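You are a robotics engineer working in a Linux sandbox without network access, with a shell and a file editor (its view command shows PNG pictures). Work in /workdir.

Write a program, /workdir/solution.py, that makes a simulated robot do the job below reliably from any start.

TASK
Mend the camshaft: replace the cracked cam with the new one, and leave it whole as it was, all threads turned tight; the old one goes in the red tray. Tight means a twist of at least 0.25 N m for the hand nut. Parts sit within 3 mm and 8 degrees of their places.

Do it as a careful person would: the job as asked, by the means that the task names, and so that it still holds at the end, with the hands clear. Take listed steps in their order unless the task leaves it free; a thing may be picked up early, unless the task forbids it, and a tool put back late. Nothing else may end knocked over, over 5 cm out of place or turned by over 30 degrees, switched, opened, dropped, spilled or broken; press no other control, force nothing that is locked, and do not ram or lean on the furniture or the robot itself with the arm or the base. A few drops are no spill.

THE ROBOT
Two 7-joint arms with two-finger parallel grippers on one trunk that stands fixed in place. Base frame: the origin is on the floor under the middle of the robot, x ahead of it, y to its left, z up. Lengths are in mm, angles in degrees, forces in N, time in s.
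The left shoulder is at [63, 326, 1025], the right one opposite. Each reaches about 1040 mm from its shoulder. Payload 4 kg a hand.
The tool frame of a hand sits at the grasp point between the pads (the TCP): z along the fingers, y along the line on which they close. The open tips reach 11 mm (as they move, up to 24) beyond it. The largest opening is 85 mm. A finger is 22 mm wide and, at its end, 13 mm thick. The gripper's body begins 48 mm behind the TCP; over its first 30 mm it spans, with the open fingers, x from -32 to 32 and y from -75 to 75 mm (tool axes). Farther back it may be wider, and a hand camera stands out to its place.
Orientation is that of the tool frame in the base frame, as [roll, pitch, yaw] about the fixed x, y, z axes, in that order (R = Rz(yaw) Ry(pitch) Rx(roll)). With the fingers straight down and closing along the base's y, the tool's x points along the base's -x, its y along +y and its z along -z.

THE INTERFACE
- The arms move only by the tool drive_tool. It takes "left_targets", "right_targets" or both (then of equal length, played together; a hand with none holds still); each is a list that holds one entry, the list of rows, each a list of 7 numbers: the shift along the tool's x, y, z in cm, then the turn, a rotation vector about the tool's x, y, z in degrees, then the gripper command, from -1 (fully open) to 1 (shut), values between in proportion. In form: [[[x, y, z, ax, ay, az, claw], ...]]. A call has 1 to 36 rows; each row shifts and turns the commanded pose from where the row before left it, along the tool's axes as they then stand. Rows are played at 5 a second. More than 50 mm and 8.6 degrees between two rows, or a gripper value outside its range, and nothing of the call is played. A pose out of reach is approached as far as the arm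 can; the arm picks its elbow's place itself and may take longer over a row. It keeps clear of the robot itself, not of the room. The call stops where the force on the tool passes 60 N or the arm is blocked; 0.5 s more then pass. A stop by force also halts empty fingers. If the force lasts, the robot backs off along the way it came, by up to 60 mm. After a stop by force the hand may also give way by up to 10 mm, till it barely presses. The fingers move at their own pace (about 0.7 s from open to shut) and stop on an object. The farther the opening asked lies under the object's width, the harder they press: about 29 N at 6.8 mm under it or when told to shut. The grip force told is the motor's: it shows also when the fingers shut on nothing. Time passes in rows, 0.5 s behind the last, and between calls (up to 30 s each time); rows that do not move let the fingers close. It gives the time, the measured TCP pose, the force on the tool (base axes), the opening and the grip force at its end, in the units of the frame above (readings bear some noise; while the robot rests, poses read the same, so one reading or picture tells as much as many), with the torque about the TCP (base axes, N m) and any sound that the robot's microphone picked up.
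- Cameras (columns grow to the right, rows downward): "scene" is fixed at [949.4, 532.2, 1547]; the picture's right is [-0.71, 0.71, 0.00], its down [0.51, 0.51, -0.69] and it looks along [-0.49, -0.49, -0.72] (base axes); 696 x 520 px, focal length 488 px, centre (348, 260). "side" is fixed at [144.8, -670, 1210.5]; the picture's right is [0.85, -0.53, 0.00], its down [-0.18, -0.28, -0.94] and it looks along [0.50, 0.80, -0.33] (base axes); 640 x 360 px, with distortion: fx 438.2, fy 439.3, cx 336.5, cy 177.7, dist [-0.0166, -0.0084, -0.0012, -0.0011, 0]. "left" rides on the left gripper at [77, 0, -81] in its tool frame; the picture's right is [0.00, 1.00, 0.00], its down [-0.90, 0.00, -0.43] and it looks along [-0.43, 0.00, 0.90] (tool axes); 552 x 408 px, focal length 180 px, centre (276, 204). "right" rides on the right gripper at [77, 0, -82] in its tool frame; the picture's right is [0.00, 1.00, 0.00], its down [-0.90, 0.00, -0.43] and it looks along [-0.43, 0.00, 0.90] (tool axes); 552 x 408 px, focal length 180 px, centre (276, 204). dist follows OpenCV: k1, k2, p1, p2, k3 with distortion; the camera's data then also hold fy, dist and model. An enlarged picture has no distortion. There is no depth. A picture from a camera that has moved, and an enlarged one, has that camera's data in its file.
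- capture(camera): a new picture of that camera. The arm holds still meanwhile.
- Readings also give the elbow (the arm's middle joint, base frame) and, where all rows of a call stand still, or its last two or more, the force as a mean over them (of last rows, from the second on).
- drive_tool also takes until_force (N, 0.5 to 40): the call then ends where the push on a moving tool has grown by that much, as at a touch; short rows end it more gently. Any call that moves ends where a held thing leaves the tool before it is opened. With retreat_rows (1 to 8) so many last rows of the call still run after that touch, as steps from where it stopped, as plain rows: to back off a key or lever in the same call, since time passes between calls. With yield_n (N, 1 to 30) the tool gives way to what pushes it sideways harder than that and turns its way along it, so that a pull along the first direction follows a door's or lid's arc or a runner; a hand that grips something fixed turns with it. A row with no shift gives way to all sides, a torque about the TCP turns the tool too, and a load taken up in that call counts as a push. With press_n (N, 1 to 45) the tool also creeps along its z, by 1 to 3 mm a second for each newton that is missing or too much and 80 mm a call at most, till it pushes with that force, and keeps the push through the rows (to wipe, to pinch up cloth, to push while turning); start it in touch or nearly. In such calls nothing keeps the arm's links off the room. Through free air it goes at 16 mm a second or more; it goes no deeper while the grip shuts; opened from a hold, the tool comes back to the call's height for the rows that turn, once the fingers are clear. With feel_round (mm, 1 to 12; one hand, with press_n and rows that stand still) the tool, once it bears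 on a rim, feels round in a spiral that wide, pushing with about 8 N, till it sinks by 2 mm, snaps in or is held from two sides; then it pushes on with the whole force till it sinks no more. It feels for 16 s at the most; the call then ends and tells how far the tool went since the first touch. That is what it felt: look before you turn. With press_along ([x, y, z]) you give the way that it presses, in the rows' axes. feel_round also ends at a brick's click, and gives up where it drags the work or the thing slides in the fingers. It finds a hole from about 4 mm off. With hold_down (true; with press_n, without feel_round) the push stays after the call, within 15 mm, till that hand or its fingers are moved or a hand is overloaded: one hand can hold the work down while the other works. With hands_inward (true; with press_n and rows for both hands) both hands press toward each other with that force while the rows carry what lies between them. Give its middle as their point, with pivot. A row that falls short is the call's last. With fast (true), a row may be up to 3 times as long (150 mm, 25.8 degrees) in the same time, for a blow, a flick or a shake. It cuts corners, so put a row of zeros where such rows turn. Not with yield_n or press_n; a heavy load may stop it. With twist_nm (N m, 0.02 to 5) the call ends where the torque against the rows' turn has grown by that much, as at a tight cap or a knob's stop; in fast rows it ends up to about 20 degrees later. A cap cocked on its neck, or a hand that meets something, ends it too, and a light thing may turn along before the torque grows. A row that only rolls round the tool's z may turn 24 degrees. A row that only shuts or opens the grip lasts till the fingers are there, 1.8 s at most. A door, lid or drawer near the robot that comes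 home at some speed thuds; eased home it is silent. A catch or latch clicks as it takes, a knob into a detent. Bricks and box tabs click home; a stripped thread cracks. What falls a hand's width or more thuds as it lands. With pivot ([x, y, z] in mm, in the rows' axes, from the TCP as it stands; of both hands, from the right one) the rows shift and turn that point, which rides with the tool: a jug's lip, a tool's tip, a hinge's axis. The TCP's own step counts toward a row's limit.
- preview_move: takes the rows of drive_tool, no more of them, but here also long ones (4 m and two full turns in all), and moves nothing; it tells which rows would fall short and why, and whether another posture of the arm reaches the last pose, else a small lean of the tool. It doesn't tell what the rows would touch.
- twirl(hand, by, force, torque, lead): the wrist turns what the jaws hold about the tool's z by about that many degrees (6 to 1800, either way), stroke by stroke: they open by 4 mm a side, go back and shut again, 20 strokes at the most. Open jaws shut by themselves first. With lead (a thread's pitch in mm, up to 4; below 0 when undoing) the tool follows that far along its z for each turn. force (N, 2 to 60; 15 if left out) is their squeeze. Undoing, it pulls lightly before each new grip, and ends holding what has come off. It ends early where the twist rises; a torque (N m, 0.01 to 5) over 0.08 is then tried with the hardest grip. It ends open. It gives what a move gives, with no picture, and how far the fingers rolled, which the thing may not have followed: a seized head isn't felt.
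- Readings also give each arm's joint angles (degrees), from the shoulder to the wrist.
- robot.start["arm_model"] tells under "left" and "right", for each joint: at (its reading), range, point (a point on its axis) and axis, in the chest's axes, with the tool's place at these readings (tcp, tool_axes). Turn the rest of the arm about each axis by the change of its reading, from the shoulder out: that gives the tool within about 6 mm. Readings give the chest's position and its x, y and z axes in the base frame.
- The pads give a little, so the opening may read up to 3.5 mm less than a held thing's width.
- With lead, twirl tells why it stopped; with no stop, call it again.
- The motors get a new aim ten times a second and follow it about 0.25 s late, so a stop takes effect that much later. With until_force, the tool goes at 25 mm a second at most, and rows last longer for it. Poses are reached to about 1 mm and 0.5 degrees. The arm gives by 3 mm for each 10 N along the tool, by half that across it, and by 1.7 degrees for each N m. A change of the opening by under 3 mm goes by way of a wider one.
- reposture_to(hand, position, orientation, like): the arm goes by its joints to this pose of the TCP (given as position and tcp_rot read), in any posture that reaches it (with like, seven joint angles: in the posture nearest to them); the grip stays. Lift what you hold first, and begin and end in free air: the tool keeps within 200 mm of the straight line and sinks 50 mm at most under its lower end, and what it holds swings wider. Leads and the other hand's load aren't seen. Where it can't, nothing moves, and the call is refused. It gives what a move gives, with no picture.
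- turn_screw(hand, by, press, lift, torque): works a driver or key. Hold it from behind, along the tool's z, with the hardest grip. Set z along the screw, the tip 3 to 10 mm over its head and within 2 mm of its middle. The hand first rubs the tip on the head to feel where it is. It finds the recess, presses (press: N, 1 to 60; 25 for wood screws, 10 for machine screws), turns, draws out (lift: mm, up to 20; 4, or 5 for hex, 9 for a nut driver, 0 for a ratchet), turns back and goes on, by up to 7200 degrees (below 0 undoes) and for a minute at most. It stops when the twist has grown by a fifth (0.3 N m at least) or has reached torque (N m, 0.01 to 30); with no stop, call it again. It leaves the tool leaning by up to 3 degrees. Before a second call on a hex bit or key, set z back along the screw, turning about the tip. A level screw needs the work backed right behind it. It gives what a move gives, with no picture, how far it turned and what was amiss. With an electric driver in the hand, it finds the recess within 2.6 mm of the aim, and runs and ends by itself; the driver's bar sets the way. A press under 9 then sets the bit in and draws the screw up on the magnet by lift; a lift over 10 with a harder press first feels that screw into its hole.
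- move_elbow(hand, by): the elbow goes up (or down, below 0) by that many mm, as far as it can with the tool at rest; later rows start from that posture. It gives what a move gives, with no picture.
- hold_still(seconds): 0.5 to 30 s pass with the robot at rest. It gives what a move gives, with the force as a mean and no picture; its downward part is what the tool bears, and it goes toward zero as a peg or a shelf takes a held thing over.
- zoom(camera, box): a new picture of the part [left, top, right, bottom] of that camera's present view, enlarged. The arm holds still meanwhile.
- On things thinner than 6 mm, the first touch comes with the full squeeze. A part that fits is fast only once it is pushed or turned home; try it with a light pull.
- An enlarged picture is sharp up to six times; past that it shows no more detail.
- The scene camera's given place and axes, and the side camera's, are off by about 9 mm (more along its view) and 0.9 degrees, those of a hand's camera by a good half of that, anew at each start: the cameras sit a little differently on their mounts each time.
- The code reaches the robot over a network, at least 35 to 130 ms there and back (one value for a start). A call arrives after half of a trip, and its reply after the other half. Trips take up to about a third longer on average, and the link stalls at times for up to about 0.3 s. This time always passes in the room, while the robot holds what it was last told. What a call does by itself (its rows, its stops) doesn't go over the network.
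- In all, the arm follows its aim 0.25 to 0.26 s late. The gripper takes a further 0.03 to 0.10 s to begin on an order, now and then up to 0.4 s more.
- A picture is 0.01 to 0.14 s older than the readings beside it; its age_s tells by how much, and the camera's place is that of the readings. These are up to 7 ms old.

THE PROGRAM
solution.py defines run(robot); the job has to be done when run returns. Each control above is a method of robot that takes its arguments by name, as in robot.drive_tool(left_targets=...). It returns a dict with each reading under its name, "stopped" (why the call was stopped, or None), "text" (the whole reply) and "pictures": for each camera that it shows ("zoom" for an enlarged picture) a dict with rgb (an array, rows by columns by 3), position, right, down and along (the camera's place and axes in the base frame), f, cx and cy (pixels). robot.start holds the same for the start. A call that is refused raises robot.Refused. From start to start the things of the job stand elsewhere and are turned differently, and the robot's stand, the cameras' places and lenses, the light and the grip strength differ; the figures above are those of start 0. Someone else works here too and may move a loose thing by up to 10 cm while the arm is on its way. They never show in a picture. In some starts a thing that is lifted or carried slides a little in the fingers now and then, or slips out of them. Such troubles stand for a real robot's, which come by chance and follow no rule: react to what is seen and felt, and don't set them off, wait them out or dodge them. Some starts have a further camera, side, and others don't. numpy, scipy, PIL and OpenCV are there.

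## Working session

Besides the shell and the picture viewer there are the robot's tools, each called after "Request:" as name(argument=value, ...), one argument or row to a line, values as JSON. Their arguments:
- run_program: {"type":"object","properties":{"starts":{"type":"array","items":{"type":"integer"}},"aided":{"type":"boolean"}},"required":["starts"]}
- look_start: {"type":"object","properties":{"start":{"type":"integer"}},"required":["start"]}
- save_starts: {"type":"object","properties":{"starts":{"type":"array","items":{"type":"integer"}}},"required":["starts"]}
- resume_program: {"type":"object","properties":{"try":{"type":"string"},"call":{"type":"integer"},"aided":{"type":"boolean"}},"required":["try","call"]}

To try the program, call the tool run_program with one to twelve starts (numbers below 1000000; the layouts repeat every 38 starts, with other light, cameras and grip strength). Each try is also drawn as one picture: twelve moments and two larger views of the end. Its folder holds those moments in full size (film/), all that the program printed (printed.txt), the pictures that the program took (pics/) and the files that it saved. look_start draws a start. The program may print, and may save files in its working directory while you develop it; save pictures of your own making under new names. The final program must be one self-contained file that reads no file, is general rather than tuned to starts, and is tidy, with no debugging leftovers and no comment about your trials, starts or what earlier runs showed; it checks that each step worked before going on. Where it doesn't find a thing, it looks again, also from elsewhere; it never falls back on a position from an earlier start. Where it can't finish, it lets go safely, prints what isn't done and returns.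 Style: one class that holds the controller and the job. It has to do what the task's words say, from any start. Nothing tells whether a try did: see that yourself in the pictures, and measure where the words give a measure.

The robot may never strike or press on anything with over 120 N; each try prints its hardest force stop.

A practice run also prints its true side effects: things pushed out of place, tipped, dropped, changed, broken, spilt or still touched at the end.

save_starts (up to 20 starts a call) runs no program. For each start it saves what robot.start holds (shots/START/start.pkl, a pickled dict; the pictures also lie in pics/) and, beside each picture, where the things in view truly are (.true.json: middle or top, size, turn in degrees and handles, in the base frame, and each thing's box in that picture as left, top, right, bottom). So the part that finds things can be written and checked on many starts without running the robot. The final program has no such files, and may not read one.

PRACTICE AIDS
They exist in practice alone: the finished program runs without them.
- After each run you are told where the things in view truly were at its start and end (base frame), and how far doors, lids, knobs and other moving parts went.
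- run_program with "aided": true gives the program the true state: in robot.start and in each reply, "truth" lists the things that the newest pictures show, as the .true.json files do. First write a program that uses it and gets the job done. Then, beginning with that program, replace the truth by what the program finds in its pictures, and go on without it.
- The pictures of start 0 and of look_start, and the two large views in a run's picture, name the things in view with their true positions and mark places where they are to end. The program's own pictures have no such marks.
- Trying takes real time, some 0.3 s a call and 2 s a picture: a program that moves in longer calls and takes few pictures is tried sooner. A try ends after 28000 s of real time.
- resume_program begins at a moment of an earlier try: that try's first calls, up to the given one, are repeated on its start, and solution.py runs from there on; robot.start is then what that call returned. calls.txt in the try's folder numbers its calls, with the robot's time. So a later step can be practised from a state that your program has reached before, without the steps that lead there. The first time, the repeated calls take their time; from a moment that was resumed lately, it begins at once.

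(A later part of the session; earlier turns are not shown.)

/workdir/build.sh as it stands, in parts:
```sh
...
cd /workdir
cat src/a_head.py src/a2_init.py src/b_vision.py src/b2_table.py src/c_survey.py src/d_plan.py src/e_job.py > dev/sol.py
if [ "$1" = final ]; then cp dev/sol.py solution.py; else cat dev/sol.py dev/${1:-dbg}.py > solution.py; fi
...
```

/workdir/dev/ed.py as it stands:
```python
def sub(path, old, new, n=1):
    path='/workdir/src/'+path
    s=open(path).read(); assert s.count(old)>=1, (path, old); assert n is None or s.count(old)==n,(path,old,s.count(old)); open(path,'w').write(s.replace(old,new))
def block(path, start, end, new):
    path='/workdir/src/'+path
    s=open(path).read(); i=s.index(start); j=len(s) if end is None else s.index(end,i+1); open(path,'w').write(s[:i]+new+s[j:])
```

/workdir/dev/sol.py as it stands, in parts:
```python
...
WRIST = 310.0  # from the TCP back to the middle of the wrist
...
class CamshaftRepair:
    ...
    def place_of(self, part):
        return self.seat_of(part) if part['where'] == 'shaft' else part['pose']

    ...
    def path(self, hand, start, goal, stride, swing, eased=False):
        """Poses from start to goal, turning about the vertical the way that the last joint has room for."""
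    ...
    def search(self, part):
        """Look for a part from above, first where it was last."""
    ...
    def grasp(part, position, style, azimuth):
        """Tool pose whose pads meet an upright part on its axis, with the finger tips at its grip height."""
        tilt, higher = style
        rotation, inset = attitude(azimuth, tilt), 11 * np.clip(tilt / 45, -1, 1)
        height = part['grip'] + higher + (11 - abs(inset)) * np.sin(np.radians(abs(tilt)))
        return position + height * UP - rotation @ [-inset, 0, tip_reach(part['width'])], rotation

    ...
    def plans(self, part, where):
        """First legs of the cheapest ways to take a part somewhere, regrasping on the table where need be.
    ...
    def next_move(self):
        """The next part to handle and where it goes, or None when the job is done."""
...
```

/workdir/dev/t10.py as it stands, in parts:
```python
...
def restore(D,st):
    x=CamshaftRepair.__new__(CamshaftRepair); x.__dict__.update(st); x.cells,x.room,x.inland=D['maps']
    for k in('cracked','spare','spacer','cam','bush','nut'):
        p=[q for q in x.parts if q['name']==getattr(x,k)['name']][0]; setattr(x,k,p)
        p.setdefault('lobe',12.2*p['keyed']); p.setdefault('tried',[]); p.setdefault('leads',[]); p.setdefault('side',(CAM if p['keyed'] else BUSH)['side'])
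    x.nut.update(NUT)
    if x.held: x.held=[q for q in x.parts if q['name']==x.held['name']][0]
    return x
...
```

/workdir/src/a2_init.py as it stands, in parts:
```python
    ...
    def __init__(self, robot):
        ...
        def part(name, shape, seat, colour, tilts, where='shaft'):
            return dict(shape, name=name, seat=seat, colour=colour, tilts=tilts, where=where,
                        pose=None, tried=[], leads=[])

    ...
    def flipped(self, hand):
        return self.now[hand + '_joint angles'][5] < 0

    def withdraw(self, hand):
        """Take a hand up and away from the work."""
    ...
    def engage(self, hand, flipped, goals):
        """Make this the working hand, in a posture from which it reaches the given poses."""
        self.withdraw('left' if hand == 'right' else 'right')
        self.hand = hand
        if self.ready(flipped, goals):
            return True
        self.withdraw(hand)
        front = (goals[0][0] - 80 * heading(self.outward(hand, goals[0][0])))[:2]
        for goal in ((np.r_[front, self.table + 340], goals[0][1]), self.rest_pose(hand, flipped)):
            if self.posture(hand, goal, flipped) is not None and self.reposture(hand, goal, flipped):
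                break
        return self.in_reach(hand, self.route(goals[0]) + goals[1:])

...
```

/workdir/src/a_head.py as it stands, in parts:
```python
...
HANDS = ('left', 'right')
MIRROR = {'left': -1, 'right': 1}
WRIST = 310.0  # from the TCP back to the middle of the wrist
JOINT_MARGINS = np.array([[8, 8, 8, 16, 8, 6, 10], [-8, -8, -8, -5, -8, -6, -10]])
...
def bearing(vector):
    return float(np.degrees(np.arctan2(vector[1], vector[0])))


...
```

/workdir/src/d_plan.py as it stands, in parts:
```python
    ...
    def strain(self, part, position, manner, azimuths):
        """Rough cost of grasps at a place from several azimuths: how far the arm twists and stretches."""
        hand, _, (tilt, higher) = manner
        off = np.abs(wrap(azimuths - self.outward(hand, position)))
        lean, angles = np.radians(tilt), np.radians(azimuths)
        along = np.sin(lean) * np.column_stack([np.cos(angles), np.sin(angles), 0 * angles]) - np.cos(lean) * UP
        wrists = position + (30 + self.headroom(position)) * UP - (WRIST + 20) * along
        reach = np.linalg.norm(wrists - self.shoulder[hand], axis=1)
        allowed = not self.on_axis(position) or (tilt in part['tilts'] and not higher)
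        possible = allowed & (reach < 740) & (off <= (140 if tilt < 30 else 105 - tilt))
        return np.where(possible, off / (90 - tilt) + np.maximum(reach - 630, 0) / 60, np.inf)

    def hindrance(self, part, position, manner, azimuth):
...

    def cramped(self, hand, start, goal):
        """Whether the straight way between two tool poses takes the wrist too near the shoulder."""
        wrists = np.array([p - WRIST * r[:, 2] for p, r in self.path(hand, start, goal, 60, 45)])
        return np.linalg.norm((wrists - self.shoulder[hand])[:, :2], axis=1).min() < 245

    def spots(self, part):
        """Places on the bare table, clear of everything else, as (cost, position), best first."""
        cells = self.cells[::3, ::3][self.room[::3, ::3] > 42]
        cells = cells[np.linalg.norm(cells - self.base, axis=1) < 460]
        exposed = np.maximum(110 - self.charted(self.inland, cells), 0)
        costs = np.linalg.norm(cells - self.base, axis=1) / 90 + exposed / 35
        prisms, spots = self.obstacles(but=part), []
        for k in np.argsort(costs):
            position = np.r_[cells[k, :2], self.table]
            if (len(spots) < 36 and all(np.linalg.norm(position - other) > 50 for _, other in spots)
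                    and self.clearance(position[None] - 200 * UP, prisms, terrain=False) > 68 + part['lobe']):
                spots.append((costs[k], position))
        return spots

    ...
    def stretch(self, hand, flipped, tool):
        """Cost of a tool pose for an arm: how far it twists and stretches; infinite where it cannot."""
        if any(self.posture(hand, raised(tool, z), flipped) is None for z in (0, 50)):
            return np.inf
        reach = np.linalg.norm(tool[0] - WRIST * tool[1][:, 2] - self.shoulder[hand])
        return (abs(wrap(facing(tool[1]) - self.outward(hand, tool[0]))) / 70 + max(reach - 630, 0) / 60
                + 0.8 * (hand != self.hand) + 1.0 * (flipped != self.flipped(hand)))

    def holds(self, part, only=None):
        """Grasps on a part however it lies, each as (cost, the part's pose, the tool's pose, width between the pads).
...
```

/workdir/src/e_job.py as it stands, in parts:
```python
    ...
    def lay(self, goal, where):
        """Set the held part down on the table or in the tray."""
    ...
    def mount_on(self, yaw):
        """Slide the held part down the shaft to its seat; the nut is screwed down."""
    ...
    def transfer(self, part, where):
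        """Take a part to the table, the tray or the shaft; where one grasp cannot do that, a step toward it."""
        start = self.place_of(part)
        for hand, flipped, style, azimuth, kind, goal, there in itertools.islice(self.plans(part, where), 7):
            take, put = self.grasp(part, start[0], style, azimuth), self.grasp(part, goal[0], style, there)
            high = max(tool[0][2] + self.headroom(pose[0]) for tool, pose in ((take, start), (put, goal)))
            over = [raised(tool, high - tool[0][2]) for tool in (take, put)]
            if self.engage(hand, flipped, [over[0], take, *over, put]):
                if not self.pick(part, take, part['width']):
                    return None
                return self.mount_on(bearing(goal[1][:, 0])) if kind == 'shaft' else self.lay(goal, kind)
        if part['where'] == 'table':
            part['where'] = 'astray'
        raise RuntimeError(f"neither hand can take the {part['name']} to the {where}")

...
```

```bash
cd /workdir && cat src/c_survey.py; ls dev runs | head -150 | tr '\n' ' '
```

```text
    def look(self, point, size, hand=None):
        """An enlarged picture from a hand's camera of a patch of that size round a point."""
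        hand = hand or self.hand
        height, width = self.first[hand]['rgb'].shape[:2]
        view = self.mounted(dict(self.first[hand], told=compose(self.pose(hand), self.lens[hand])),
                            self.mount.get(hand, np.zeros(6)))
        depth = max((point - view['eye']) @ view['axes'][:, 2], 20.0)
        half = np.clip(view['f'] * size / 2 / depth, height / 12, height / 2 - 1) * np.array([width / height, 1.0])
        middle = np.clip(self.project(view, point), half, [width, height] - half)
        box = np.round(np.r_[middle - half, middle + half]).astype(int).tolist()
        return self.view_of(self.robot.zoom(camera=hand, box=box)['pictures']['zoom'], hand)

    def find_fixture(self):
        """Find the plate from where the hands stand, else from a fan of other places."""
        views = list(self.first.values())
        for azimuth in (None, 0, 35, -35):
            if azimuth is not None:
                for hand, side in zip(HANDS, (0, 0) if azimuth == 0 else (10, -10)):
                    lookout = self.shoulder[hand] + 400 * heading(azimuth + side) + 170 * UP
                    self.reposture(hand, (lookout, attitude(azimuth + side, 20)), False)
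                views = [self.view_of(self.robot.capture(camera=c)['pictures'][c], c) for c in ('scene',) + HANDS]
            self.base = self.spot_plate(views)
            if self.base is not None:
                self.nose = bearing(self.chest[0] - self.base)
                return
        raise RuntimeError('the camshaft is nowhere to be seen')

    def calibrate(self, hand):
        """Look at the plate's bolts from several sides to fix the plate's pose and the camera's mounting."""
        outward = self.outward(hand, self.base)
        far = np.linalg.norm((self.base - self.shoulder[hand])[:2]) > 800
        goals = []
        for azimuth, tilt, roll in ((0, 0, 0), (30, 0, -45), (0, 14, 0), (-30, 0, 45), (0, -8, 70), (0, -8, -70)):
            rotation = attitude(outward + azimuth / (1 + far), tilt + (58 if far else 24)) @ turn(UP, roll)
            goals.append((self.base + (150 if far else 110) * UP - 145 * rotation[:, 2], rotation))
        goals = [g for g in goals if self.posture(hand, g, far) is not None]
        if len(goals) < 3:
            raise RuntimeError(f'the {hand} hand cannot get a look at the plate')
        self.engage(hand, far, goals[:1])
        views, sightings = [], []
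        for goal in goals:
            if self.in_reach(hand, self.route(goal)):
                self.travel(goal)
                views.append(self.look(self.base + 10 * UP, 200 if self.mount else 250))
                sightings += self.sight_bolts(views[-1])
                self.adjust(hand, sightings)
            if len(sightings) >= 13 and len(views) >= 4:
                break
        if len(sightings) < 8:
            raise RuntimeError(f'the {hand} camera does not show the bolts of the plate')
        views = [self.mounted(view, self.mount[hand]) for view in views]
        self.read_arrow(views)
        ring = self.base + contour(circle(100), 5.0)[0]
        colours = np.vstack([self.sample(view['rgb'], self.project(view, ring)) for view in views])
        self.tone[hand] = np.median(colours[colours.min(1) > 0.35 * colours.max()], axis=0) + 10.0
        self.fixture[hand] = self.base
        self.aim = {h: self.pose(h) for h in HANDS}

    def sight_bolts(self, view):
        """The bolts in a picture, each as (view, place on the plate, pixel)."""
        pixels = self.bolts_in(view)
        spots = np.array([self.on_plane(view, p, self.table + BOLTS[0, 2]) for p in pixels]).reshape(-1, 3)
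        if not self.mount:
            pairs = [(a, b) for a, b in itertools.combinations(spots, 2) if abs(np.linalg.norm(a - b) - 150) < 18]
            if not pairs:
                return []
            misfits = [np.abs(np.linalg.norm(spots - (a + b) / 2, axis=1) - 75).clip(0, 15).sum() for a, b in pairs]
            a, b = pairs[np.argmin(misfits)]
            self.base = np.r_[(a + b)[:2] / 2, self.table]
            self.nose += wrap(bearing(a - b) - 45 - self.nose, 90)
        gaps = [np.linalg.norm(BOLTS @ turn(UP, self.nose).T + self.base - spot, axis=1) for spot in spots]
        return [(view, BOLTS[gap.argmin()], pixel) for pixel, gap in zip(pixels, gaps) if gap.min() < 22]

    def adjust(self, hand, sightings):
        """Least squares over the bolt sightings for the plate's pose and the camera's mounting error."""
        def misses(values):
            out = [(self.project(self.mounted(view, values[4:]), values[:3] + turn(UP, values[3]) @ bolt) - pixel)
                   * 300 / view['f'] / 0.15 for view, bolt, pixel in sightings]
            return np.concatenate(out + [values[4:] / [6, 6, 6, 0.6, 0.6, 0.6]])

        if len(sightings) >= 2:
            values = least_squares(misses, np.r_[self.base, self.nose, self.mount.get(hand, np.zeros(6))]).x
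            values = least_squares(misses, values, loss='cauchy', f_scale=2.0).x
            self.base, self.nose, self.mount[hand] = values[:3], float(values[3]), values[4:]

    def read_arrow(self, views):
        """Settle which side of the plate carries the yellow arrow, along which the noses lie."""
        patch = self.grid((52, 0), 8, 1.0, PLATE_TOP)
        masks = [self.tinted(view, 'yellow').astype(np.float32) for view in views]
        votes = [sum(self.sample(mask, self.project(view, self.base + patch @ turn(UP, self.nose + 90 * k).T)).mean()
                     for view, mask in zip(views, masks)) for k in range(4)]
        if max(votes) > 0.15:
            self.nose = wrap(self.nose + 90 * int(np.argmax(votes)))
        elif not self.fixture:
            raise RuntimeError('the arrow on the plate is not to be seen')

    def overlook(self, aside, far=False):
        """Pictures of the table from high above, that far to the left of the camshaft; far: of the table's back."""
        ahead, left = heading(self.nose + 180), heading(self.nose - 90)
        middle = self.base + aside * left
        for hand in sorted(HANDS, key=lambda h: np.linalg.norm(self.shoulder[h] - middle)):
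            for back in (150, 230):
                goal = (middle - back * ahead + 320 * UP, attitude(self.nose + 180, 38 if far else 22))
                if self.posture(hand, goal, False) is not None and self.engage(hand, False, [goal]):
                    self.travel(goal)
                    self.fingers(85)
                    return [self.look(middle + side * left + (300 if far else 30) * ahead, 520) for side in (-210, 210)]
        return []

    def survey(self):
        """Find the fixture, calibrate both hands on it, and chart the table with the tray and the new cam."""
        self.find_fixture()
        for hand in sorted(HANDS, key=lambda h: -np.linalg.norm(self.shoulder[h] - self.base)):
            if hand not in self.fixture:
                self.calibrate(hand)
        views = self.overlook(0)
        if not views:
            raise RuntimeError('neither hand can get a view of the table')
        self.cells = self.grid(self.base, 720, 4.0, self.table)
        self.room = np.zeros(self.cells.shape[:2])
        self.map_table(views)
        self.tray = self.spot_tray(views)
        self.map_borders()
        self.identify(self.spare, views)

    def sight(self, part, guess):
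        """A close look at a part that lies about as guessed. Returns its pose and the quality of the fit.

        The nut may be either way up; its underside shows fainter edges. A pose that dips into the ground counts less.
        """
        view, known, ranked = self.look(middle_of(part, guess), 125), part['where'] is not None, []
        starts = [(guess, 0.0), (upturned(part, guess), 0.04 * known)][:1 + (part is self.nut)]
        fits = [(*self.fit_resting(view, part, start, 10, 18 if known else 180), doubt) for start, doubt in starts]
        if part['where'] in (None, 'astray') or max(fit[1] for fit in fits) < 0.5:
            fits += [(*self.fit_leaning(view, part, start, 12 if known else 180), doubt + 0.06)
                     for start, doubt in starts]
        for pose, quality, doubt in fits:
            points, quality = rims(part, pose), quality * (1.2 if part is self.nut and pose[1][2, 2] < -0.7 else 1.0)
            dip = np.clip((self.ground(points) - points[:, 2]).max() - 2, 0, 5)
            ranked.append((quality - doubt - 0.03 * dip, pose, quality))
        _, pose, quality = max(ranked, key=lambda fit: fit[0])
        return pose, quality * (self.has_colour(view, part, pose) and not self.taken(part, pose))

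    def taken(self, part, pose):
        """Whether the shaft or another part is known to fill this place."""
        middle = pose[0] + part['height'] / 2 * pose[1][:, 2]
        gaps = [(middle - self.place_of(p)[0] - p['height'] / 2 * UP, p['height'])
                for p in self.parts if p is not part and p['where']]
        if abs(pose[1][2, 2]) < 0.7:
            gaps.append((middle - self.base - STUD_TOP / 2 * UP, STUD_TOP))
        return any(np.linalg.norm(gap[:2]) < 22 and abs(gap[2]) < height / 2 + 1 for gap, height in gaps)

    def note(self, part, pose, quality):
        """Note how a part was seen to lie: on its seat, in the tray, flat on the table, or astray."""
        level, yaw = pose[1][2, 2] > 0.99, bearing(pose[1][:, 0])
        above = pose[0][2] - self.table
        if quality < 0.38:
            part['where'] = None
        elif self.on_axis(pose[0]):
            seated = level and -5 < above - part['seat'] < (13 if part is self.nut else 5)
            aligned = not part['keyed'] or abs(wrap(yaw - self.nose)) < 15
            part.update(where='shaft' if seated and aligned else 'astray', pose=pose)
        elif part is self.cracked and self.in_tray(middle_of(part, pose)):
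            part.update(where='tray', pose=pose)
        elif level and abs(above) < 5 and self.ground(pose[0]) == self.table and part['where'] != 'astray':
            part.update(where='table', pose=(pose[0] - above * UP, turn(UP, yaw)))
        else:
            part.update(where='astray', pose=pose)

    def identify(self, part, views):
        """Take a closer look at what resembles the part in these pictures, and note where it is.

        A place that has been followed up before counts less.
        """
        found = [entry for view in views for entry in self.likely_places(view, part)]
        looked, best, rank = [], None, -np.inf
        for _, guess in sorted(found, key=lambda entry: -entry[0]):
            mark = np.r_[middle_of(part, guess), 20 * guess[1][2, 2]]
            if not self.taken(part, guess) and all(np.linalg.norm(mark - other) > 14 for other in looked):
                looked.append(mark)
                pose, quality = self.sight(part, guess)
                doubt = 0.1 * sum(np.linalg.norm(middle_of(part, pose) - lead) < 50 for lead in part['leads'])
                if quality > 0.45 and quality - doubt > rank:
                    best, rank = (pose, quality), quality - doubt
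            if rank > 0.58 or len(looked) == 10:
                break
        if best:
            part['leads'].append(middle_of(part, best[0]))
            self.note(part, *best)
        return part['where'] is not None

    def search(self, part):
        """Look for a part from above, first where it was last."""
        last = 0.0 if part['pose'] is None else (part['pose'][0] - self.base) @ heading(self.nose - 90)
        for aside, far in ((0.6 * last, False), (260, False), (-260, False), (-200, True), (200, True), (0, False)):
            views = self.overlook(aside, far)
            if far:
                self.map_table(views)
                self.map_borders()
            if self.identify(part, views):
                return
        raise RuntimeError(f"the {part['name']} is nowhere to be seen")

    def find_tray(self):
        """Look for the red tray from above."""
        for aside in (0, -260, 260):
            self.tray = self.spot_tray(self.overlook(aside))
            if self.tray:
                return
        raise RuntimeError('the red tray is nowhere to be seen')
dev: am0.py cal0.npy dbg.py e1.py e2.py e3.py e4.py ed.py final_025.py lib0.py m.png mont.py nut.py nut2.py o1.txt o2.txt resume.py scn.py show.py sol.py sol_old.py t1.py t10.py t11.py t12.pkl t12.py t13.py t14.py t15.py t16.py t17.py t18.out t18.py t19.py t19b.py t2.py t20.out t20.py t21.py t22.py t23.py t24.py t25.py t3.py t4.py t5.py t6.py t7.py t8.py t9.py tile.py tq.py  runs: 003_start14 004_start0 005_start0 006_start0 007_start0 008_start0 009_start0 009_start10 009_start13 009_start14 009_start20 009_start3 009_start30 009_start32 009_start4 009_start6 010_start0 010_start10 010_start14 010_start3 011_start3 011_start38 011_start42 011_start44 011_start48 011_start52 012_start1 012_start11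 012_start12 012_start15 012_start16 012_start2 012_start5 012_start7 012_start8 012_start9 013_start17 013_start18 013_start19 013_start21 013_start22 013_start23 013_start24 013_start25 013_start26 013_start27 013_start28 013_start29 014_start31 014_start33 014_start34 014_start35 014_start36 014_start37 014_start55 014_start59 014_start60 014_start61 014_start64 014_start66 015_start31 016_start39 016_start40 016_start41 016_start43 016_start45 016_start46 016_start47 016_start49 016_start50 016_start51 017_start39 018_start41 019_start53 019_start54 019_start56 019_start57 019_start58 019_start62 020_start53 020_start56 020_start57 021_start63 021_start65 021_start67 022_start100 022_start101 022_start102 022_start103 022_start104 022_start105 022_start106 022_start107 022_start108 022_start109 
```

```bash
cd /workdir && cat dev/t10.py | head -40; grep -h "== \|lay \|pick \|engage.*False \[" runs/029_start144/trace.txt | cut -c1-140
```

```text
import pickle,sys,time,numpy as np
sys.path.insert(0,'/workdir/dev')
from sol import *
np.set_printoptions(precision=1,suppress=True,linewidth=200)
def restore(D,st):
    x=CamshaftRepair.__new__(CamshaftRepair); x.__dict__.update(st); x.cells,x.room,x.inland=D['maps']
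    for k in('cracked','spare','spacer','cam','bush','nut'):
        p=[q for q in x.parts if q['name']==getattr(x,k)['name']][0]; setattr(x,k,p)
        p.setdefault('lobe',12.2*p['keyed']); p.setdefault('tried',[]); p.setdefault('leads',[]); p.setdefault('side',(CAM if p['keyed'] else BUSH)['side'])
    x.nut.update(NUT)
    if x.held: x.held=[q for q in x.parts if q['name']==x.held['name']][0]
    return x
if __name__=='__main__':
  for run in sys.argv[1:]:
    D=pickle.load(open(f'/workdir/runs/{run}/log.pkl','rb')); L=D['log']
    x=restore(D,D['end']); x.fixture={}
    P={p['name']:p for p in x.parts}
    ov=[e for e in L if e[0]=='over'][0][2]
    tone=np.median(ov[0]['rgb'].reshape(-1,3),axis=0)+10.; x.tone={h:tone for h in HANDS}
    out=[];t=time.time()
    for e in L:
        if e[0]=='held':
            r=x.fit_held(e[2],P[e[3]],e[4],e[5])
        elif e[0]=='rest':
            r=x.fit_resting(e[2],P[e[3]],e[4],*e[5])
            if e[2]['camera']==ov[0]['camera'] and not x.has_colour(e[2],P[e[3]],r[0]): print('colour',e[1],e[3])
        else: continue
        d=np.linalg.norm(r[0][0]-e[-1][0][0]); a=np.linalg.norm(rotvec(r[0][1]@e[-1][0][1].T))
        if d>0.5 or a>1 or abs(r[1]-e[-1][1])>0.04: print(run,e[0],e[1],e[3],round(d,1),round(a,1),round(r[1],2),round(e[-1][1],2))
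    print(run,'fits',round(time.time()-t,1))
    states=[e for e in L if e[0]=='state']
    for e in L:
        if e[0]=='over':
            st=[s for s in states if s[1]<=e[1]][-1][2]
            y=restore(D,st if st['base'] is not None else states[1][2]); 
            y.tone=x.tone
            if st['base'] is None: y.spare['where']=None
            part=[p for p in y.parts if p['where'] is None][0]
            t=time.time(); f=sorted((c for v in e[2] for c in y.likely_places(v,part)),key=lambda c:-c[0])
            print('  ',part['name'],round(time.time()-t,1),len(f),[(round(s,2),(p[0]-y.base).round().tolist(),round(p[1][2,2])) for s,p in f if not y.taken(part,p)][:5])
[71 #41] == transfer hand nut shaft -> table [  0.   0. 138.] -136
[112 #45] pick hand nut z [0.0, 0.0, -1.0] az 24 42.0
[352 #65] lay table [ 96. -96.   0.] -156 1.0
[373 #73] == transfer bearing bush shaft -> table [  0.   0. 122.] -136
[373 #74] pick bearing bush z [0.24, 0.11, -0.97] az 24 36.0
[396 #80] lay table [-36. 156.   0.] -146 1.0
[408 #87] == transfer upper cam shaft -> table [  0.   0. 106.] -136
[408 #88] pick upper cam z [0.36, 0.35, -0.87] az 44 42.0
[428 #94] lay table [-156.  252.    0.] -76 1.0
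[442 #101] == transfer spacer tube shaft -> table [ 0.  0. 46.] -136
[442 #102] pick spacer tube z [0.5, -0.05, -0.87] az -6 30.0
[469 #108] lay table [336. -96.   0.] -126 1.0
[483 #115] == transfer cracked cam shaft -> tray [ 0.  0. 30.] -136
[494 #120] pick cracked cam z [0.48, 0.67, -0.57] az 54 42.0
[523 #128] lay table [  36. -180.    0.] -136 1.0
[536 #135] == transfer cracked cam table -> tray [  37.6 -179.8    0. ] -136
[546 #140] pick cracked cam z [0.19, 0.18, -0.97] az 44 42.0
[562 #147] lay tray [ 232. -200.    4.] 174 1.0
[579 #155] == transfer new cam table -> shaft [-126.8  125.6    0. ] 136
[579 #156] pick new cam z [0.19, -0.18, -0.97] az -44 42.0
[599 #163] lay table [  36. -180.    0.] -136 1.0
[614 #170] == transfer new cam table -> shaft [  35.3 -178.7    0. ] -136
[622 #175] pick new cam z [0.48, 0.67, -0.57] az 54 42.0
[662 #190] == transfer spacer tube table -> shaft [339.3 -95.8   0. ] -126
[678 #196] pick spacer tube z [0.5, 0.04, -0.87] az 4 30.0
[714 #210] == transfer upper cam table -> shaft [-157.4  252.1    0. ] -76
[714 #211] pick upper cam z [-0.12, 0.48, -0.87] az 104 42.0
[748 #225] == transfer bearing bush table -> shaft [-36.  155.5   0. ] -146
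[761 #231] pick bearing bush z [0.25, 0.06, -0.97] az 14 36.0
[790 #245] == transfer hand nut table -> shaft [ 94.2 -96.8   0. ] -156
[790 #246] pick hand nut z [0.0, 0.0, -1.0] az 4 42.0
[814 #261] == transfer hand nut table -> shaft [ 71.9 -75.8   0. ] 0
[814 #262] pick hand nut z [0.0, 0.0, -1.0] az -70 42.0
```

```bash
cd /workdir && grep -l "meet the other arm" runs/*/trace.txt | while read f; do echo $f $(grep -c "meet the other arm" $f); done; echo; grep -ho "(row [0-9]*: [a-zA-Z ']*" runs/*/trace.txt | sed 's/(row [0-9]*: //' | sort | uniq -c
```

```text
runs/026_start128/trace.txt 2
runs/029_start166/trace.txt 6
runs/029_start182/trace.txt 131
runs/029_start204/trace.txt 7

      8 joint 
    146 the arm would meet the other arm
```

```bash
cd /workdir && for r in 026_start128 029_start166 029_start204; do echo == $r; grep -A1 "meet the other" runs/$r/trace.txt | cut -c1-200 | grep -v "^--"; done; cat > dev/t26.py <<'E'
import re,glob,numpy as np
S={'left':np.array([63,326.]),'right':np.array([63,-326.])}
def dist(h,w):
    a,o=S[h],S['left' if h=='right' else 'right']
    t=np.clip((o-a)@(w-a)/((w-a)@(w-a)),0,1); return np.linalg.norm(a+t*(w-a)-o)
out=[]
for f in sorted(glob.glob('/workdir/runs/*/trace.txt')):
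    L=open(f).read().split('\n'); base=None;hand=None
    for i,l in enumerate(L):
        m=re.search(r'cal \w+ \[([^\]]*)\]',l)
        if m: base=np.array(m[1].split(),float)
        m=re.search(r'engage (\w+) (\w+) (\w+)',l)
        if m:
            hand=m[1]
            if m[3]=='False':
                q=re.findall(r'\[([^\]]*)\]',l)
                try: p=np.array(q[1].split(),float); z=np.array(eval('['+q[2]+']'))
                except Exception: continue
                if 'other arm' in L[i-1]: out.append((round(dist(hand,(p-310*z)[:2])),'FAIL(take)',f[14:28]))
        m=re.search(r'== transfer .* -> \w+ \[([^\]]*)\]',l)
        if m: pos=base+np.array(m[1].split(),float)
        m=re.search(r'pick .* z (\[[^\]]*\]) az',l)
        if m and 'transfer' in ' '.join(L[max(i-6,0):i]):
            z=np.array(eval(m[1])); out.append((round(dist(hand,(pos-330*z)[:2])),'ok',f[14:28]))
import collections
for k,n in sorted(collections.Counter(out).items())[:60]: print(k,n)
E
python3 dev/t26.py
```

```text
== 026_start128
   #123 preview: 'right hand would fall short: row 8, 9 (row 8: the arm would meet the other arm; short by 37.0 mm and 3.0 degrees; no clear posture reaches the last pose from here; it does with the t
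[504 #124] reposture_to right None [69.4, 36.8, -4.9, 73.2, -122.9, -29.8, 112.2]
   #125 preview: 'right hand would fall short: row 5, 6 (row 5: the arm would meet the other arm; short by 42.0 mm and 3.0 degrees; no clear posture reaches the last pose from here; it does with the t
[504 #125] engage right True False [442.7 442.  793.4] [0.58, 0.58, -0.57] [69.4, 36.8, -4.9, 73.2, -122.9, -29.8, 112.2] [ 70.8  68.3   0.   63.4 -79.6 -21.   63.6]
== 029_start166
   #194 preview: 'right hand would fall short: row 5, 6 (row 5: the arm would meet the other arm; short by 18.0 mm and 2.0 degrees; no clear posture reaches the last pose from here; it does with the t
[720 #194] engage right True False [441.4 442.2 794.5] [0.58, 0.58, -0.57] [69.3, 36.7, -4.9, 72.9, -124.0, -30.1, 113.6] [ 71.   68.3   0.   63.3 -80.5 -21.3  64.2]
   #195 preview: 'right hand would fall short: row 5, 6 (row 5: the arm would meet the other arm; short by 23.0 mm and 1.0 degrees; no clear posture reaches the last pose from here; it does with the t
[731 #198] reposture_to right None [66.9, 33.6, -1.9, 84.9, -90.4, -12.3, 84.7]
   #199 preview: 'right hand would fall short: row 5, 6 (row 5: the arm would meet the other arm; short by 15.0 mm and 1.0 degrees; no clear posture reaches the last pose from here; it does with the t
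[731 #199] engage right True False [441.4 438.9 793. ] [0.5, 0.72, -0.47] [66.9, 33.6, -1.9, 84.9, -90.4, -12.3, 84.7] [ 67.4  68.1   0.   72.7 -26.7 -24.6  18.7]
   #203 preview: 'right hand would fall short: row 5, 6 (row 5: the arm would meet the other arm; short by 22.0 mm and 2.0 degrees; no clear posture reaches the last pose from here; it does with the t
[744 #203] engage right False False [441.4 442.2 794.5] [0.58, 0.58, -0.57] [72.4, 36.5, 0.6, 72.8, 49.8, 28.5, -63.0] [  71.    68.3    0.    63.2   99.3   21.3 -115.5]
   #204 preview: 'right hand would fall short: row 5, 6 (row 5: the arm would meet the other arm; short by 16.0 mm and 1.0 degrees; no clear posture reaches the last pose from here; it does with the t
[757 #207] reposture_to right None [68.4, 33.6, 0.7, 84.9, 89.0, 11.0, -95.3]
   #208 preview: 'right hand would fall short: row 5, 6 (row 5: the arm would meet the other arm; short by 13.0 mm and 1.0 degrees; no clear posture reaches the last pose from here; it does with the t
[757 #208] engage right False False [441.4 438.9 793. ] [0.5, 0.72, -0.47] [68.4, 33.6, 0.7, 84.9, 89.0, 11.0, -95.3] [  67.5   68.1    0.    72.6  153.1   24.5 -161.1]
== 029_start204
   #138 preview: 'right hand would fall short: row 8, 9 (row 8: the arm would meet the other arm; short by 12.0 mm and 1.0 degrees; no clear posture reaches the last pose from here; it does with the t
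   #139 preview: 'right hand would fall short: row 8, 9 (row 8: the arm would meet the other arm; short by 12.0 mm and 1.0 degrees; no clear posture reaches the last pose from here; it does with the t
[597 #139] engage right True False [442.1 441.1 792.9] [0.47, 0.67, -0.57] [7.2, 9.3, -6.6, 112.4, -18.1, -1.7, 18.8] [ 67.1  66.8   0.   67.7 -48.6 -13.3  40.7]
   #140 preview: 'right hand would fall short: row 8, 9 (row 8: the arm would meet the other arm; short by 23.0 mm and 1.0 degrees; no clear posture reaches the last pose from here; it does with the t
[602 #141] reposture_to right None [67.1, 33.7, -1.7, 85.0, -89.0, -12.5, 83.3]
   #142 preview: 'right hand would fall short: row 5, 6 (row 5: the arm would meet the other arm; short by 18.0 mm and 1.0 degrees; no clear posture reaches the last pose from here; it does with the t
[602 #142] engage right True False [440.7 439.1 791.5] [0.51, 0.72, -0.47] [67.1, 33.7, -1.7, 85.0, -89.0, -12.5, 83.3] [ 67.6  68.3   0.   72.7 -27.3 -24.8  19. ]
   #146 preview: 'right hand would fall short: row 5, 6 (row 5: the arm would meet the other arm; short by 20.0 mm and 1.0 degrees; no clear posture reaches the last pose from here; it does with the t
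[614 #146] engage right False False [442.1 441.1 792.9] [0.47, 0.67, -0.57] [68.1, 34.3, 1.0, 76.8, 34.1, 17.6, -40.6] [  67.2   66.8    0.    67.6  131.    13.3 -138.9]
   #147 preview: 'right hand would fall short: row 5, 6 (row 5: the arm would meet the other arm; short by 20.0 mm and 1.0 degrees; no clear posture reaches the last pose from here; it does with the t
[626 #150] reposture_to right None [68.1, 33.6, -0.3, 84.7, 87.5, 12.2, -93.9]
   #151 preview: 'right hand would fall short: row 5, 6 (row 5: the arm would meet the other arm; short by 12.0 mm and 1.0 degrees; no clear posture reaches the last pose from here; it does with the t
[626 #151] engage right False False [440.7 439.1 791.5] [0.51, 0.72, -0.47] [68.1, 33.6, -0.3, 84.7, 87.5, 12.2, -93.9] [  67.6   68.3    0.    72.5  152.3   24.7 -160.6]Traceback (most recent call last):
  File "/workdir/dev/t26.py", line 21, in <module>
    if m: pos=base+np.array(m[1].split(),float)
              ~~~~^~~~~~~~~~~~~~~~~~~~~~~~~~~~~
TypeError: unsupported operand type(s) for +: 'NoneType' and 'float'
```

```bash
cd /workdir && cat > dev/t26.py <<'E'
import sys,pickle,glob,re; sys.path.insert(0,'/workdir/dev')
from t10 import *
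def gap(x,h,tool):
    a,o=x.shoulder[h][:2],x.shoulder['left' if h=='right' else 'right'][:2]
    w=(tool[0]-WRIST*tool[1][:,2])[:2]
    t=np.clip((o-a)@(w-a)/((w-a)@(w-a)),0,1); return round(np.linalg.norm(a+t*(w-a)-o))
for run in sys.argv[1:]:
    D=pickle.load(open(f'/workdir/runs/{run}/log.pkl','rb')); print(run)
    for e in D['log']:
        if e[0]!='state' or e[2]['base'] is None: continue
        x=restore(D,e[2])
        if x.tray is None or x.held or any(p['where'] in(None,'astray') for p in x.parts) or not x.next_move(): continue
        part,where=x.next_move()
        if part not in (x.cracked,x.spare) or e[1]>300: continue
        print(' call',e[1],part['name'],part['where'],where)
        for h,f,s,a,kind,goal,b in itertools.islice(x.plans(part,where),6):
            take,put=x.grasp(part,x.place_of(part)[0],s,a),x.grasp(part,goal[0],s,b)
            print('    ',h,f,s,round(a),kind,(goal[0]-x.base).round(),round(b),'gaps',gap(x,h,take),gap(x,h,put))
E
sed -i 's/if part not in (x.cracked,x.spare) or/if part["name"] not in ("cracked cam","new cam") or/' dev/t26.py
python3 dev/t26.py 029_start166 029_start204 029_start182; for r in 029_start166 029_start204; do grep -A28 "transfer cracked cam shaft" runs/$r/trace.txt | grep "== \|lay \|pick \|engage" | cut -c1-110; done
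```

```text
029_start166
 call 190 cracked cam shaft tray
     right True (55, 0.0) 45 table [-192.   96.    0.] 65 gaps 212 87
     right True (62, 0.0) 55 table [-192.   96.    0.] 65 gaps 252 88
     right False (55, 0.0) 45 table [-192.   96.    0.] 65 gaps 212 87
     right False (62, 0.0) 55 table [-192.   96.    0.] 65 gaps 252 88
     left True (55, 0.0) 65 table [-192.  348.    0.] 95 gaps 608 668
     right True (55, 0.0) 45 table [-192.   96.    0.] 65 gaps 212 87
 call 227 cracked cam table tray
     left False (15, 0.0) 75 tray [ 252. -240.    4.] -15 gaps 668 657
     left False (0, 0.0) 75 tray [ 252. -240.    4.] -15 gaps 668 655
     left False (15, 0.0) 75 tray [ 260. -253.    4.] -15 gaps 668 654
     left False (30, 0.0) 85 tray [ 252. -240.    4.] -25 gaps 668 663
     left False (0, 0.0) 75 tray [ 244. -227.    4.] -15 gaps 668 658
     left False (0, 7.0) 75 tray [ 252. -240.    4.] -15 gaps 668 655
 call 249 new cam table shaft
     right True (55, 0.0) 101 shaft [ 0.  0. 30.] 45 gaps 319 212
     right False (55, 0.0) 101 shaft [ 0.  0. 30.] 45 gaps 319 212
     right True (55, 0.0) 101 shaft [ 0.  0. 30.] 45 gaps 319 212
     right False (55, 0.0) 101 shaft [ 0.  0. 30.] 45 gaps 319 212
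     right True (55, 0.0) 101 shaft [ 0.  0. 30.] 45 gaps 319 212
     right True (62, 0.0) 81 shaft [ 0.  0. 30.] 25 gaps 252 125
029_start204
 call 133 cracked cam shaft tray
     right True (55, 0.0) 55 table [-192.   96.    0.] 65 gaps 255 87
     right True (62, 0.0) 55 table [-192.   96.    0.] 65 gaps 251 87
     right False (55, 0.0) 55 table [-192.   96.    0.] 65 gaps 255 87
     right False (62, 0.0) 55 table [-192.   96.    0.] 65 gaps 251 87
     left True (55, 0.0) 65 table [-192.  348.    0.] 95 gaps 608 668
     right True (55, 0.0) 55 table [-192.   96.    0.] 65 gaps 255 87
 call 170 cracked cam table tray
     left False (15, 0.0) 75 tray [ 248. -240.    4.] -15 gaps 668 657
     left False (0, 0.0) 75 tray [ 248. -240.    4.] -15 gaps 668 655
     left False (15, 0.0) 75 tray [ 255. -253.    4.] -15 gaps 668 654
     left False (30, 0.0) 85 tray [ 248. -240.    4.] -25 gaps 668 664
     left False (0, 0.0) 75 tray [ 241. -227.    4.] -15 gaps 668 658
     left False (0, 7.0) 75 tray [ 248. -240.    4.] -15 gaps 668 655
 call 192 new cam table shaft
     right True (55, 0.0) 100 shaft [ 0.  0. 30.] 45 gaps 319 211
     right False (55, 0.0) 100 shaft [ 0.  0. 30.] 45 gaps 319 211
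     right True (55, 0.0) 100 shaft [ 0.  0. 30.] 45 gaps 319 211
     right False (55, 0.0) 100 shaft [ 0.  0. 30.] 45 gaps 319 211
     right True (55, 0.0) 100 shaft [ 0.  0. 30.] 45 gaps 319 211
     right True (62, 0.0) 80 shaft [ 0.  0. 30.] 25 gaps 251 125
029_start182
 call 175 cracked cam shaft tray
     right True (55, 0.0) 55 table [-252.  132.    0.] 95 gaps 218 125
     right True (62, 0.0) 55 table [-252.  132.    0.] 75 gaps 213 33
     right False (55, 0.0) 55 table [-252.  132.    0.] 75 gaps 218 38
     right False (62, 0.0) 55 table [-252.  132.    0.] 75 gaps 213 33
     right True (55, 0.0) 55 table [-252.  132.    0.] 95 gaps 218 125
     right True (62, 0.0) 55 table [-252.  132.    0.] 75 gaps 213 33
 call 195 cracked cam table tray
     left False (0, 0.0) 85 tray [ 236. -196.    4.] -5 gaps 667 665
     left False (0, 0.0) 85 tray [ 245. -208.    4.] -5 gaps 667 664
     left False (0, 7.0) 85 tray [ 236. -196.    4.] -5 gaps 667 665
     left False (0, 0.0) 85 tray [ 227. -184.    4.] -5 gaps 667 666
     left False (0, 7.0) 85 tray [ 245. -208.    4.] -5 gaps 667 664
     left False (0, 0.0) 85 tray [ 236. -196.    4.] -5 gaps 667 665
 call 216 new cam table shaft
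     left False (0, 0.0) -43 table [-204.   84.    0.] 55 gaps 667 667
     left False (15, 0.0) 137 table [-168.   48.    0.] -85 gaps 667 667
     left False (0, 7.0) -43 table [-168.   48.    0.] 55 gaps 667 667
     left False (0, 0.0) -43 table [-204.   84.    0.] 55 gaps 667 667
     left False (15, 0.0) -33 table [-228.  156.    0.] 105 gaps 667 667
     left False (0, 7.0) -43 table [-168.   48.    0.] 55 gaps 667 667
 call 231 new cam table shaft
     right True (55, 0.0) 65 shaft [ 0.  0. 30.] 55 gaps 44 218
     right True (62, 0.0) 65 shaft [ 0.  0. 30.] 55 gaps 42 213
     right False (55, 0.0) 65 shaft [ 0.  0. 30.] 55 gaps 44 218
     right False (62, 0.0) 65 shaft [ 0.  0. 30.] 55 gaps 42 213
     right True (55, 0.0) 65 shaft [ 0.  0. 30.] 55 gaps 44 218
     right True (62, 0.0) 65 shaft [ 0.  0. 30.] 55 gaps 42 213
 call 272 new cam table shaft
     right True (55, 0.0) 56 shaft [ 0.  0. 30.] 55 gaps 48 218
     right True (62, 0.0) 56 shaft [ 0.  0. 30.] 55 gaps 49 213
     right False (55, 0.0) 56 shaft [ 0.  0. 30.] 55 gaps 48 218
     right False (62, 0.0) 56 shaft [ 0.  0. 30.] 55 gaps 49 213
     right True (55, 0.0) 56 shaft [ 0.  0. 30.] 55 gaps 48 218
     right True (62, 0.0) 56 shaft [ 0.  0. 30.] 55 gaps 49 213
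[668 #190] == transfer cracked cam shaft -> tray [ 0.  0. 30.] -135
[720 #194] engage right True False [441.4 442.2 794.5] [0.58, 0.58, -0.57] [69.3, 36.7, -4.9, 72.9, -124.0, -3
[731 #199] engage right True False [441.4 438.9 793. ] [0.5, 0.72, -0.47] [66.9, 33.6, -1.9, 84.9, -90.4, -12.
[744 #203] engage right False False [441.4 442.2 794.5] [0.58, 0.58, -0.57] [72.4, 36.5, 0.6, 72.8, 49.8, 28.5
[757 #208] engage right False False [441.4 438.9 793. ] [0.5, 0.72, -0.47] [68.4, 33.6, 0.7, 84.9, 89.0, 11.0,
[773 #212] engage left True True
[773 #212] pick cracked cam z [0.34, 0.74, -0.57] az 65 42.0
[798 #220] lay table [-192.  348.    0.] -105 1.0
[812 #227] == transfer cracked cam table -> tray [-192.6  348.5    0. ] -105
[823 #233] engage left False True
[585 #133] == transfer cracked cam shaft -> tray [ 0.  0. 30.] -135
[597 #139] engage right True False [442.1 441.1 792.9] [0.47, 0.67, -0.57] [7.2, 9.3, -6.6, 112.4, -18.1, -1.7
[602 #142] engage right True False [440.7 439.1 791.5] [0.51, 0.72, -0.47] [67.1, 33.7, -1.7, 85.0, -89.0, -12
[614 #146] engage right False False [442.1 441.1 792.9] [0.47, 0.67, -0.57] [68.1, 34.3, 1.0, 76.8, 34.1, 17.6
[626 #151] engage right False False [440.7 439.1 791.5] [0.51, 0.72, -0.47] [68.1, 33.6, -0.3, 84.7, 87.5, 12.
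[642 #155] engage left True True
[642 #155] pick cracked cam z [0.35, 0.74, -0.57] az 65 42.0
[667 #163] lay table [-192.  348.    0.] -105 1.0
[681 #170] == transfer cracked cam table -> tray [-192.2  347.8    0. ] -105
[691 #176] engage left False True
```

```bash
cd /workdir && cp -r src src_v3 && cat > dev/e5.py <<'E'
import sys; sys.path.insert(0,'/workdir/dev')
from ed import *
sub('a_head.py',"MIRROR = {'left': -1, 'right': 1}\n","MIRROR, OTHER = {'left': -1, 'right': 1}, {'left': 'right', 'right': 'left'}\n")
sub('a2_init.py',"self.withdraw('left' if hand == 'right' else 'right')","self.withdraw(OTHER[hand])")
sub('a2_init.py',"pose=None, tried=[], leads=[])","pose=None, tried=[], leads=[], balks=[])")
block('d_plan.py',"    def cramped(","    def spots(",'''    def cramped(self, hand, start, goal):
        """Whether the straight way between two tool poses takes the arm too near its own shoulder or the other one."""
        own, across = self.shoulder[hand], (self.shoulder[OTHER[hand]] - self.shoulder[hand])[:2]
        arms = np.array([(p - WRIST * r[:, 2] - own)[:2] for p, r in self.path(hand, start, goal, 60, 45)])
        lengths = np.linalg.norm(arms, axis=1)
        nearest = arms * np.clip(arms @ across / lengths ** 2, 0, 1)[:, None]
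        return lengths.min() < 245 or np.linalg.norm(nearest - across, axis=1).min() < 140

''')
sub('d_plan.py','''        """Rough cost of grasps at a place from several azimuths: how far the arm twists and stretches."""
''','''        """Rough cost of grasps at a place from several azimuths: the arm's twist and stretch, and where it balked."""
''')
sub('d_plan.py','''        return np.where(possible, off / (90 - tilt) + np.maximum(reach - 630, 0) / 60, np.inf)
''','''        balked = sum(max(1.5 - np.linalg.norm(position - spot) / 100, 0) for h, spot in part['balks'] if h == hand)
        return np.where(possible, off / (90 - tilt) + np.maximum(reach - 630, 0) / 60 + balked, np.inf)
''')
sub('d_plan.py','''                + 0.8 * (hand != self.hand) + 1.0 * (flipped != self.flipped(hand)))
''','''                + 0.8 * (hand != self.hand) + 1.0 * (flipped != self.flipped(hand))
                + 3.0 * self.cramped(hand, tool, tool))
''')
sub('e_job.py','''                return self.mount_on(bearing(goal[1][:, 0])) if kind == 'shaft' else self.lay(goal, kind)
''','''                return self.mount_on(bearing(goal[1][:, 0])) if kind == 'shaft' else self.lay(goal, kind)
            part['balks'] += [(hand, start[0]), (hand, goal[0])]
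''')
E
python3 dev/e5.py && sed -i "s/p.setdefault('leads',\[\]);/p.setdefault('leads',[]); p.setdefault('balks',[]);/" dev/t10.py && ./build.sh && time python3 dev/t26.py 029_start166 029_start204 029_start182 029_start144
```

```text
1557 dev/sol.py
029_start166
 call 190 cracked cam shaft tray
     right True (62, 0.0) 55 table [-192.   96.    0.] 85 gaps 252 185
     right True (55, 0.0) 45 table [-192.   96.    0.] 95 gaps 212 223
     right False (55, 0.0) 45 table [-192.   96.    0.] 95 gaps 212 223
     left True (55, 0.0) 65 table [-192.  348.    0.] 95 gaps 608 668
     right False (62, 0.0) 55 table [-192.   96.    0.] 95 gaps 252 232
     right True (55, 0.0) 45 table [-228.  132.    0.] 95 gaps 212 179
 call 227 cracked cam table tray
     left False (15, 0.0) 75 tray [ 252. -240.    4.] -15 gaps 668 657
     left False (0, 0.0) 75 tray [ 252. -240.    4.] -15 gaps 668 655
     left False (15, 0.0) 75 tray [ 260. -253.    4.] -15 gaps 668 654
     left False (30, 0.0) 85 tray [ 252. -240.    4.] -25 gaps 668 663
     left False (0, 0.0) 75 tray [ 244. -227.    4.] -15 gaps 668 658
     left False (0, 7.0) 75 tray [ 252. -240.    4.] -15 gaps 668 655
 call 249 new cam table shaft
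     right True (55, 0.0) 101 shaft [ 0.  0. 30.] 45 gaps 319 212
     right False (55, 0.0) 101 shaft [ 0.  0. 30.] 45 gaps 319 212
     right True (55, 0.0) 101 shaft [ 0.  0. 30.] 45 gaps 319 212
     right False (55, 0.0) 101 shaft [ 0.  0. 30.] 45 gaps 319 212
     right True (55, 0.0) 101 shaft [ 0.  0. 30.] 45 gaps 319 212
     left False (0, 0.0) 101 table [-156.   60.    0.] 65 gaps 668 668
029_start204
 call 133 cracked cam shaft tray
     right True (62, 0.0) 55 table [-192.   96.    0.] 85 gaps 251 184
     right True (55, 0.0) 55 table [-192.   96.    0.] 95 gaps 255 222
     right False (55, 0.0) 55 table [-192.   96.    0.] 95 gaps 255 222
     left True (55, 0.0) 65 table [-192.  348.    0.] 95 gaps 608 668
     right False (62, 0.0) 55 table [-192.   96.    0.] 95 gaps 251 231
     right True (55, 0.0) 55 table [-228.  132.    0.] 95 gaps 255 179
 call 170 cracked cam table tray
     left False (15, 0.0) 75 tray [ 248. -240.    4.] -15 gaps 668 657
     left False (0, 0.0) 75 tray [ 248. -240.    4.] -15 gaps 668 655
     left False (15, 0.0) 75 tray [ 255. -253.    4.] -15 gaps 668 654
     left False (30, 0.0) 85 tray [ 248. -240.    4.] -25 gaps 668 664
     left False (0, 0.0) 75 tray [ 241. -227.    4.] -15 gaps 668 658
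     left False (0, 7.0) 75 tray [ 248. -240.    4.] -15 gaps 668 655
 call 192 new cam table shaft
     right True (55, 0.0) 100 shaft [ 0.  0. 30.] 45 gaps 319 211
     right False (55, 0.0) 100 shaft [ 0.  0. 30.] 45 gaps 319 211
     right True (55, 0.0) 100 shaft [ 0.  0. 30.] 45 gaps 319 211
     right False (55, 0.0) 100 shaft [ 0.  0. 30.] 45 gaps 319 211
     right True (55, 0.0) 100 shaft [ 0.  0. 30.] 45 gaps 319 211
     right False (55, 0.0) 100 shaft [ 0.  0. 30.] 45 gaps 319 211
029_start182
 call 175 cracked cam shaft tray
     right True (55, 0.0) 55 table [-252.  132.    0.] 105 gaps 218 165
     right True (62, 0.0) 55 table [-252.  132.    0.] 105 gaps 213 175
     right False (55, 0.0) 55 table [-252.  132.    0.] 105 gaps 218 165
     right False (62, 0.0) 55 table [-252.  132.    0.] 105 gaps 213 175
     right True (55, 0.0) 55 table [ 252. -384.    0.] 35 gaps 218 544
     right True (62, 0.0) 55 table [ 252. -384.    0.] 35 gaps 213 544
 call 195 cracked cam table tray
     left False (0, 0.0) 85 tray [ 236. -196.    4.] -5 gaps 667 665
     left False (0, 0.0) 85 tray [ 245. -208.    4.] -5 gaps 667 664
     left False (0, 7.0) 85 tray [ 236. -196.    4.] -5 gaps 667 665
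     left False (0, 0.0) 85 tray [ 227. -184.    4.] -5 gaps 667 666
     left False (0, 7.0) 85 tray [ 245. -208.    4.] -5 gaps 667 664
     left False (0, 0.0) 85 tray [ 236. -196.    4.] -5 gaps 667 665
 call 216 new cam table shaft
     left False (0, 0.0) -43 table [-204.   84.    0.] 85 gaps 667 667
     left False (15, 0.0) 137 table [-168.   48.    0.] -85 gaps 667 667
     left False (0, 7.0) -43 table [-168.   48.    0.] 65 gaps 667 667
     left False (0, 0.0) -43 table [-228.  156.    0.] 85 gaps 667 667
     left False (15, 0.0) -33 table [-228.  156.    0.] 105 gaps 667 667
     left False (30, 0.0) -23 table [ 252. -384.    0.] 5 gaps 667 581
 call 231 new cam table shaft
     left False (0, 0.0) 55 table [-204.   84.    0.] 85 gaps 667 667
     left False (0, 7.0) 55 table [-168.   48.    0.] 65 gaps 667 667
     left False (0, 0.0) 55 table [-228.  156.    0.] 85 gaps 667 667
     left False (0, 0.0) 55 table [-204.   84.    0.] 85 gaps 667 667
     left False (0, 7.0) 55 table [-204.   84.    0.] 85 gaps 667 667
     left False (0, 7.0) 55 table [-168.   48.    0.] 65 gaps 667 667
 call 272 new cam table shaft
     left False (0, 7.0) 46 table [-168.   48.    0.] 65 gaps 667 667
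     left False (0, 7.0) 46 table [-204.   84.    0.] 85 gaps 667 667
     left False (0, 7.0) 46 table [-168.   48.    0.] 65 gaps 667 667
     left False (0, 7.0) 46 table [-228.  156.    0.] 85 gaps 667 667
     left False (0, 7.0) 46 table [-204.   84.    0.] 85 gaps 667 667
     left False (0, 7.0) 46 table [-168.   48.    0.] 65 gaps 667 667
029_start144
 call 115 cracked cam shaft tray
     right True (55, 0.0) 54 table [  36. -180.    0.] 54 gaps 213 343
     right True (62, 0.0) 54 table [  36. -180.    0.] 54 gaps 208 347
     right False (55, 0.0) 54 table [  36. -180.    0.] 44 gaps 213 297
     right False (62, 0.0) 44 table [  36. -180.    0.] 34 gaps 161 248
     right True (55, 0.0) 54 table [  36. -180.    0.] 54 gaps 213 343
     right True (62, 0.0) 54 table [  36. -180.    0.] 54 gaps 208 347
 call 135 cracked cam table tray
     left False (15, 0.0) 44 tray [ 232. -200.    4.] -6 gaps 644 665
     left False (0, 0.0) 44 tray [ 232. -200.    4.] -6 gaps 665 665
     right False (30, 0.0) 44 tray [ 232. -200.    4.] 44 gaps 314 459
     left False (15, 0.0) 44 tray [ 241. -212.    4.] -6 gaps 644 663
     left False (0, 0.0) 44 tray [ 241. -212.    4.] -6 gaps 665 663
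     left False (30, 0.0) 54 tray [ 232. -200.    4.] 14 gaps 587 652
 call 155 new cam table shaft
     left False (15, 0.0) -44 table [  36. -180.    0.] 44 gaps 668 644
     left False (0, 0.0) -44 table [  36. -180.    0.] 44 gaps 668 665
     left False (0, 0.0) -44 table [-204.   96.    0.] 84 gaps 668 668
     left False (15, 0.0) -44 table [  36. -180.    0.] 44 gaps 668 644
     left False (0, 7.0) -44 table [  36. -180.    0.] 44 gaps 668 665
     left False (30, 0.0) -24 table [ 300. -348.    0.] 44 gaps 668 576
 call 170 new cam table shaft
     right True (55, 0.0) 54 shaft [ 0.  0. 30.] 54 gaps 341 213
     right True (62, 0.0) 54 shaft [ 0.  0. 30.] 54 gaps 346 208
     right False (55, 0.0) 44 shaft [ 0.  0. 30.] 44 gaps 295 172
     right True (55, 0.0) 54 shaft [ 0.  0. 30.] 54 gaps 341 213
     right True (62, 0.0) 54 shaft [ 0.  0. 30.] 54 gaps 346 208
     right False (55, 0.0) 44 shaft [ 0.  0. 30.] 44 gaps 295 172
real	0m56.711s
user	0m55.434s
sys	0m1.411s
```

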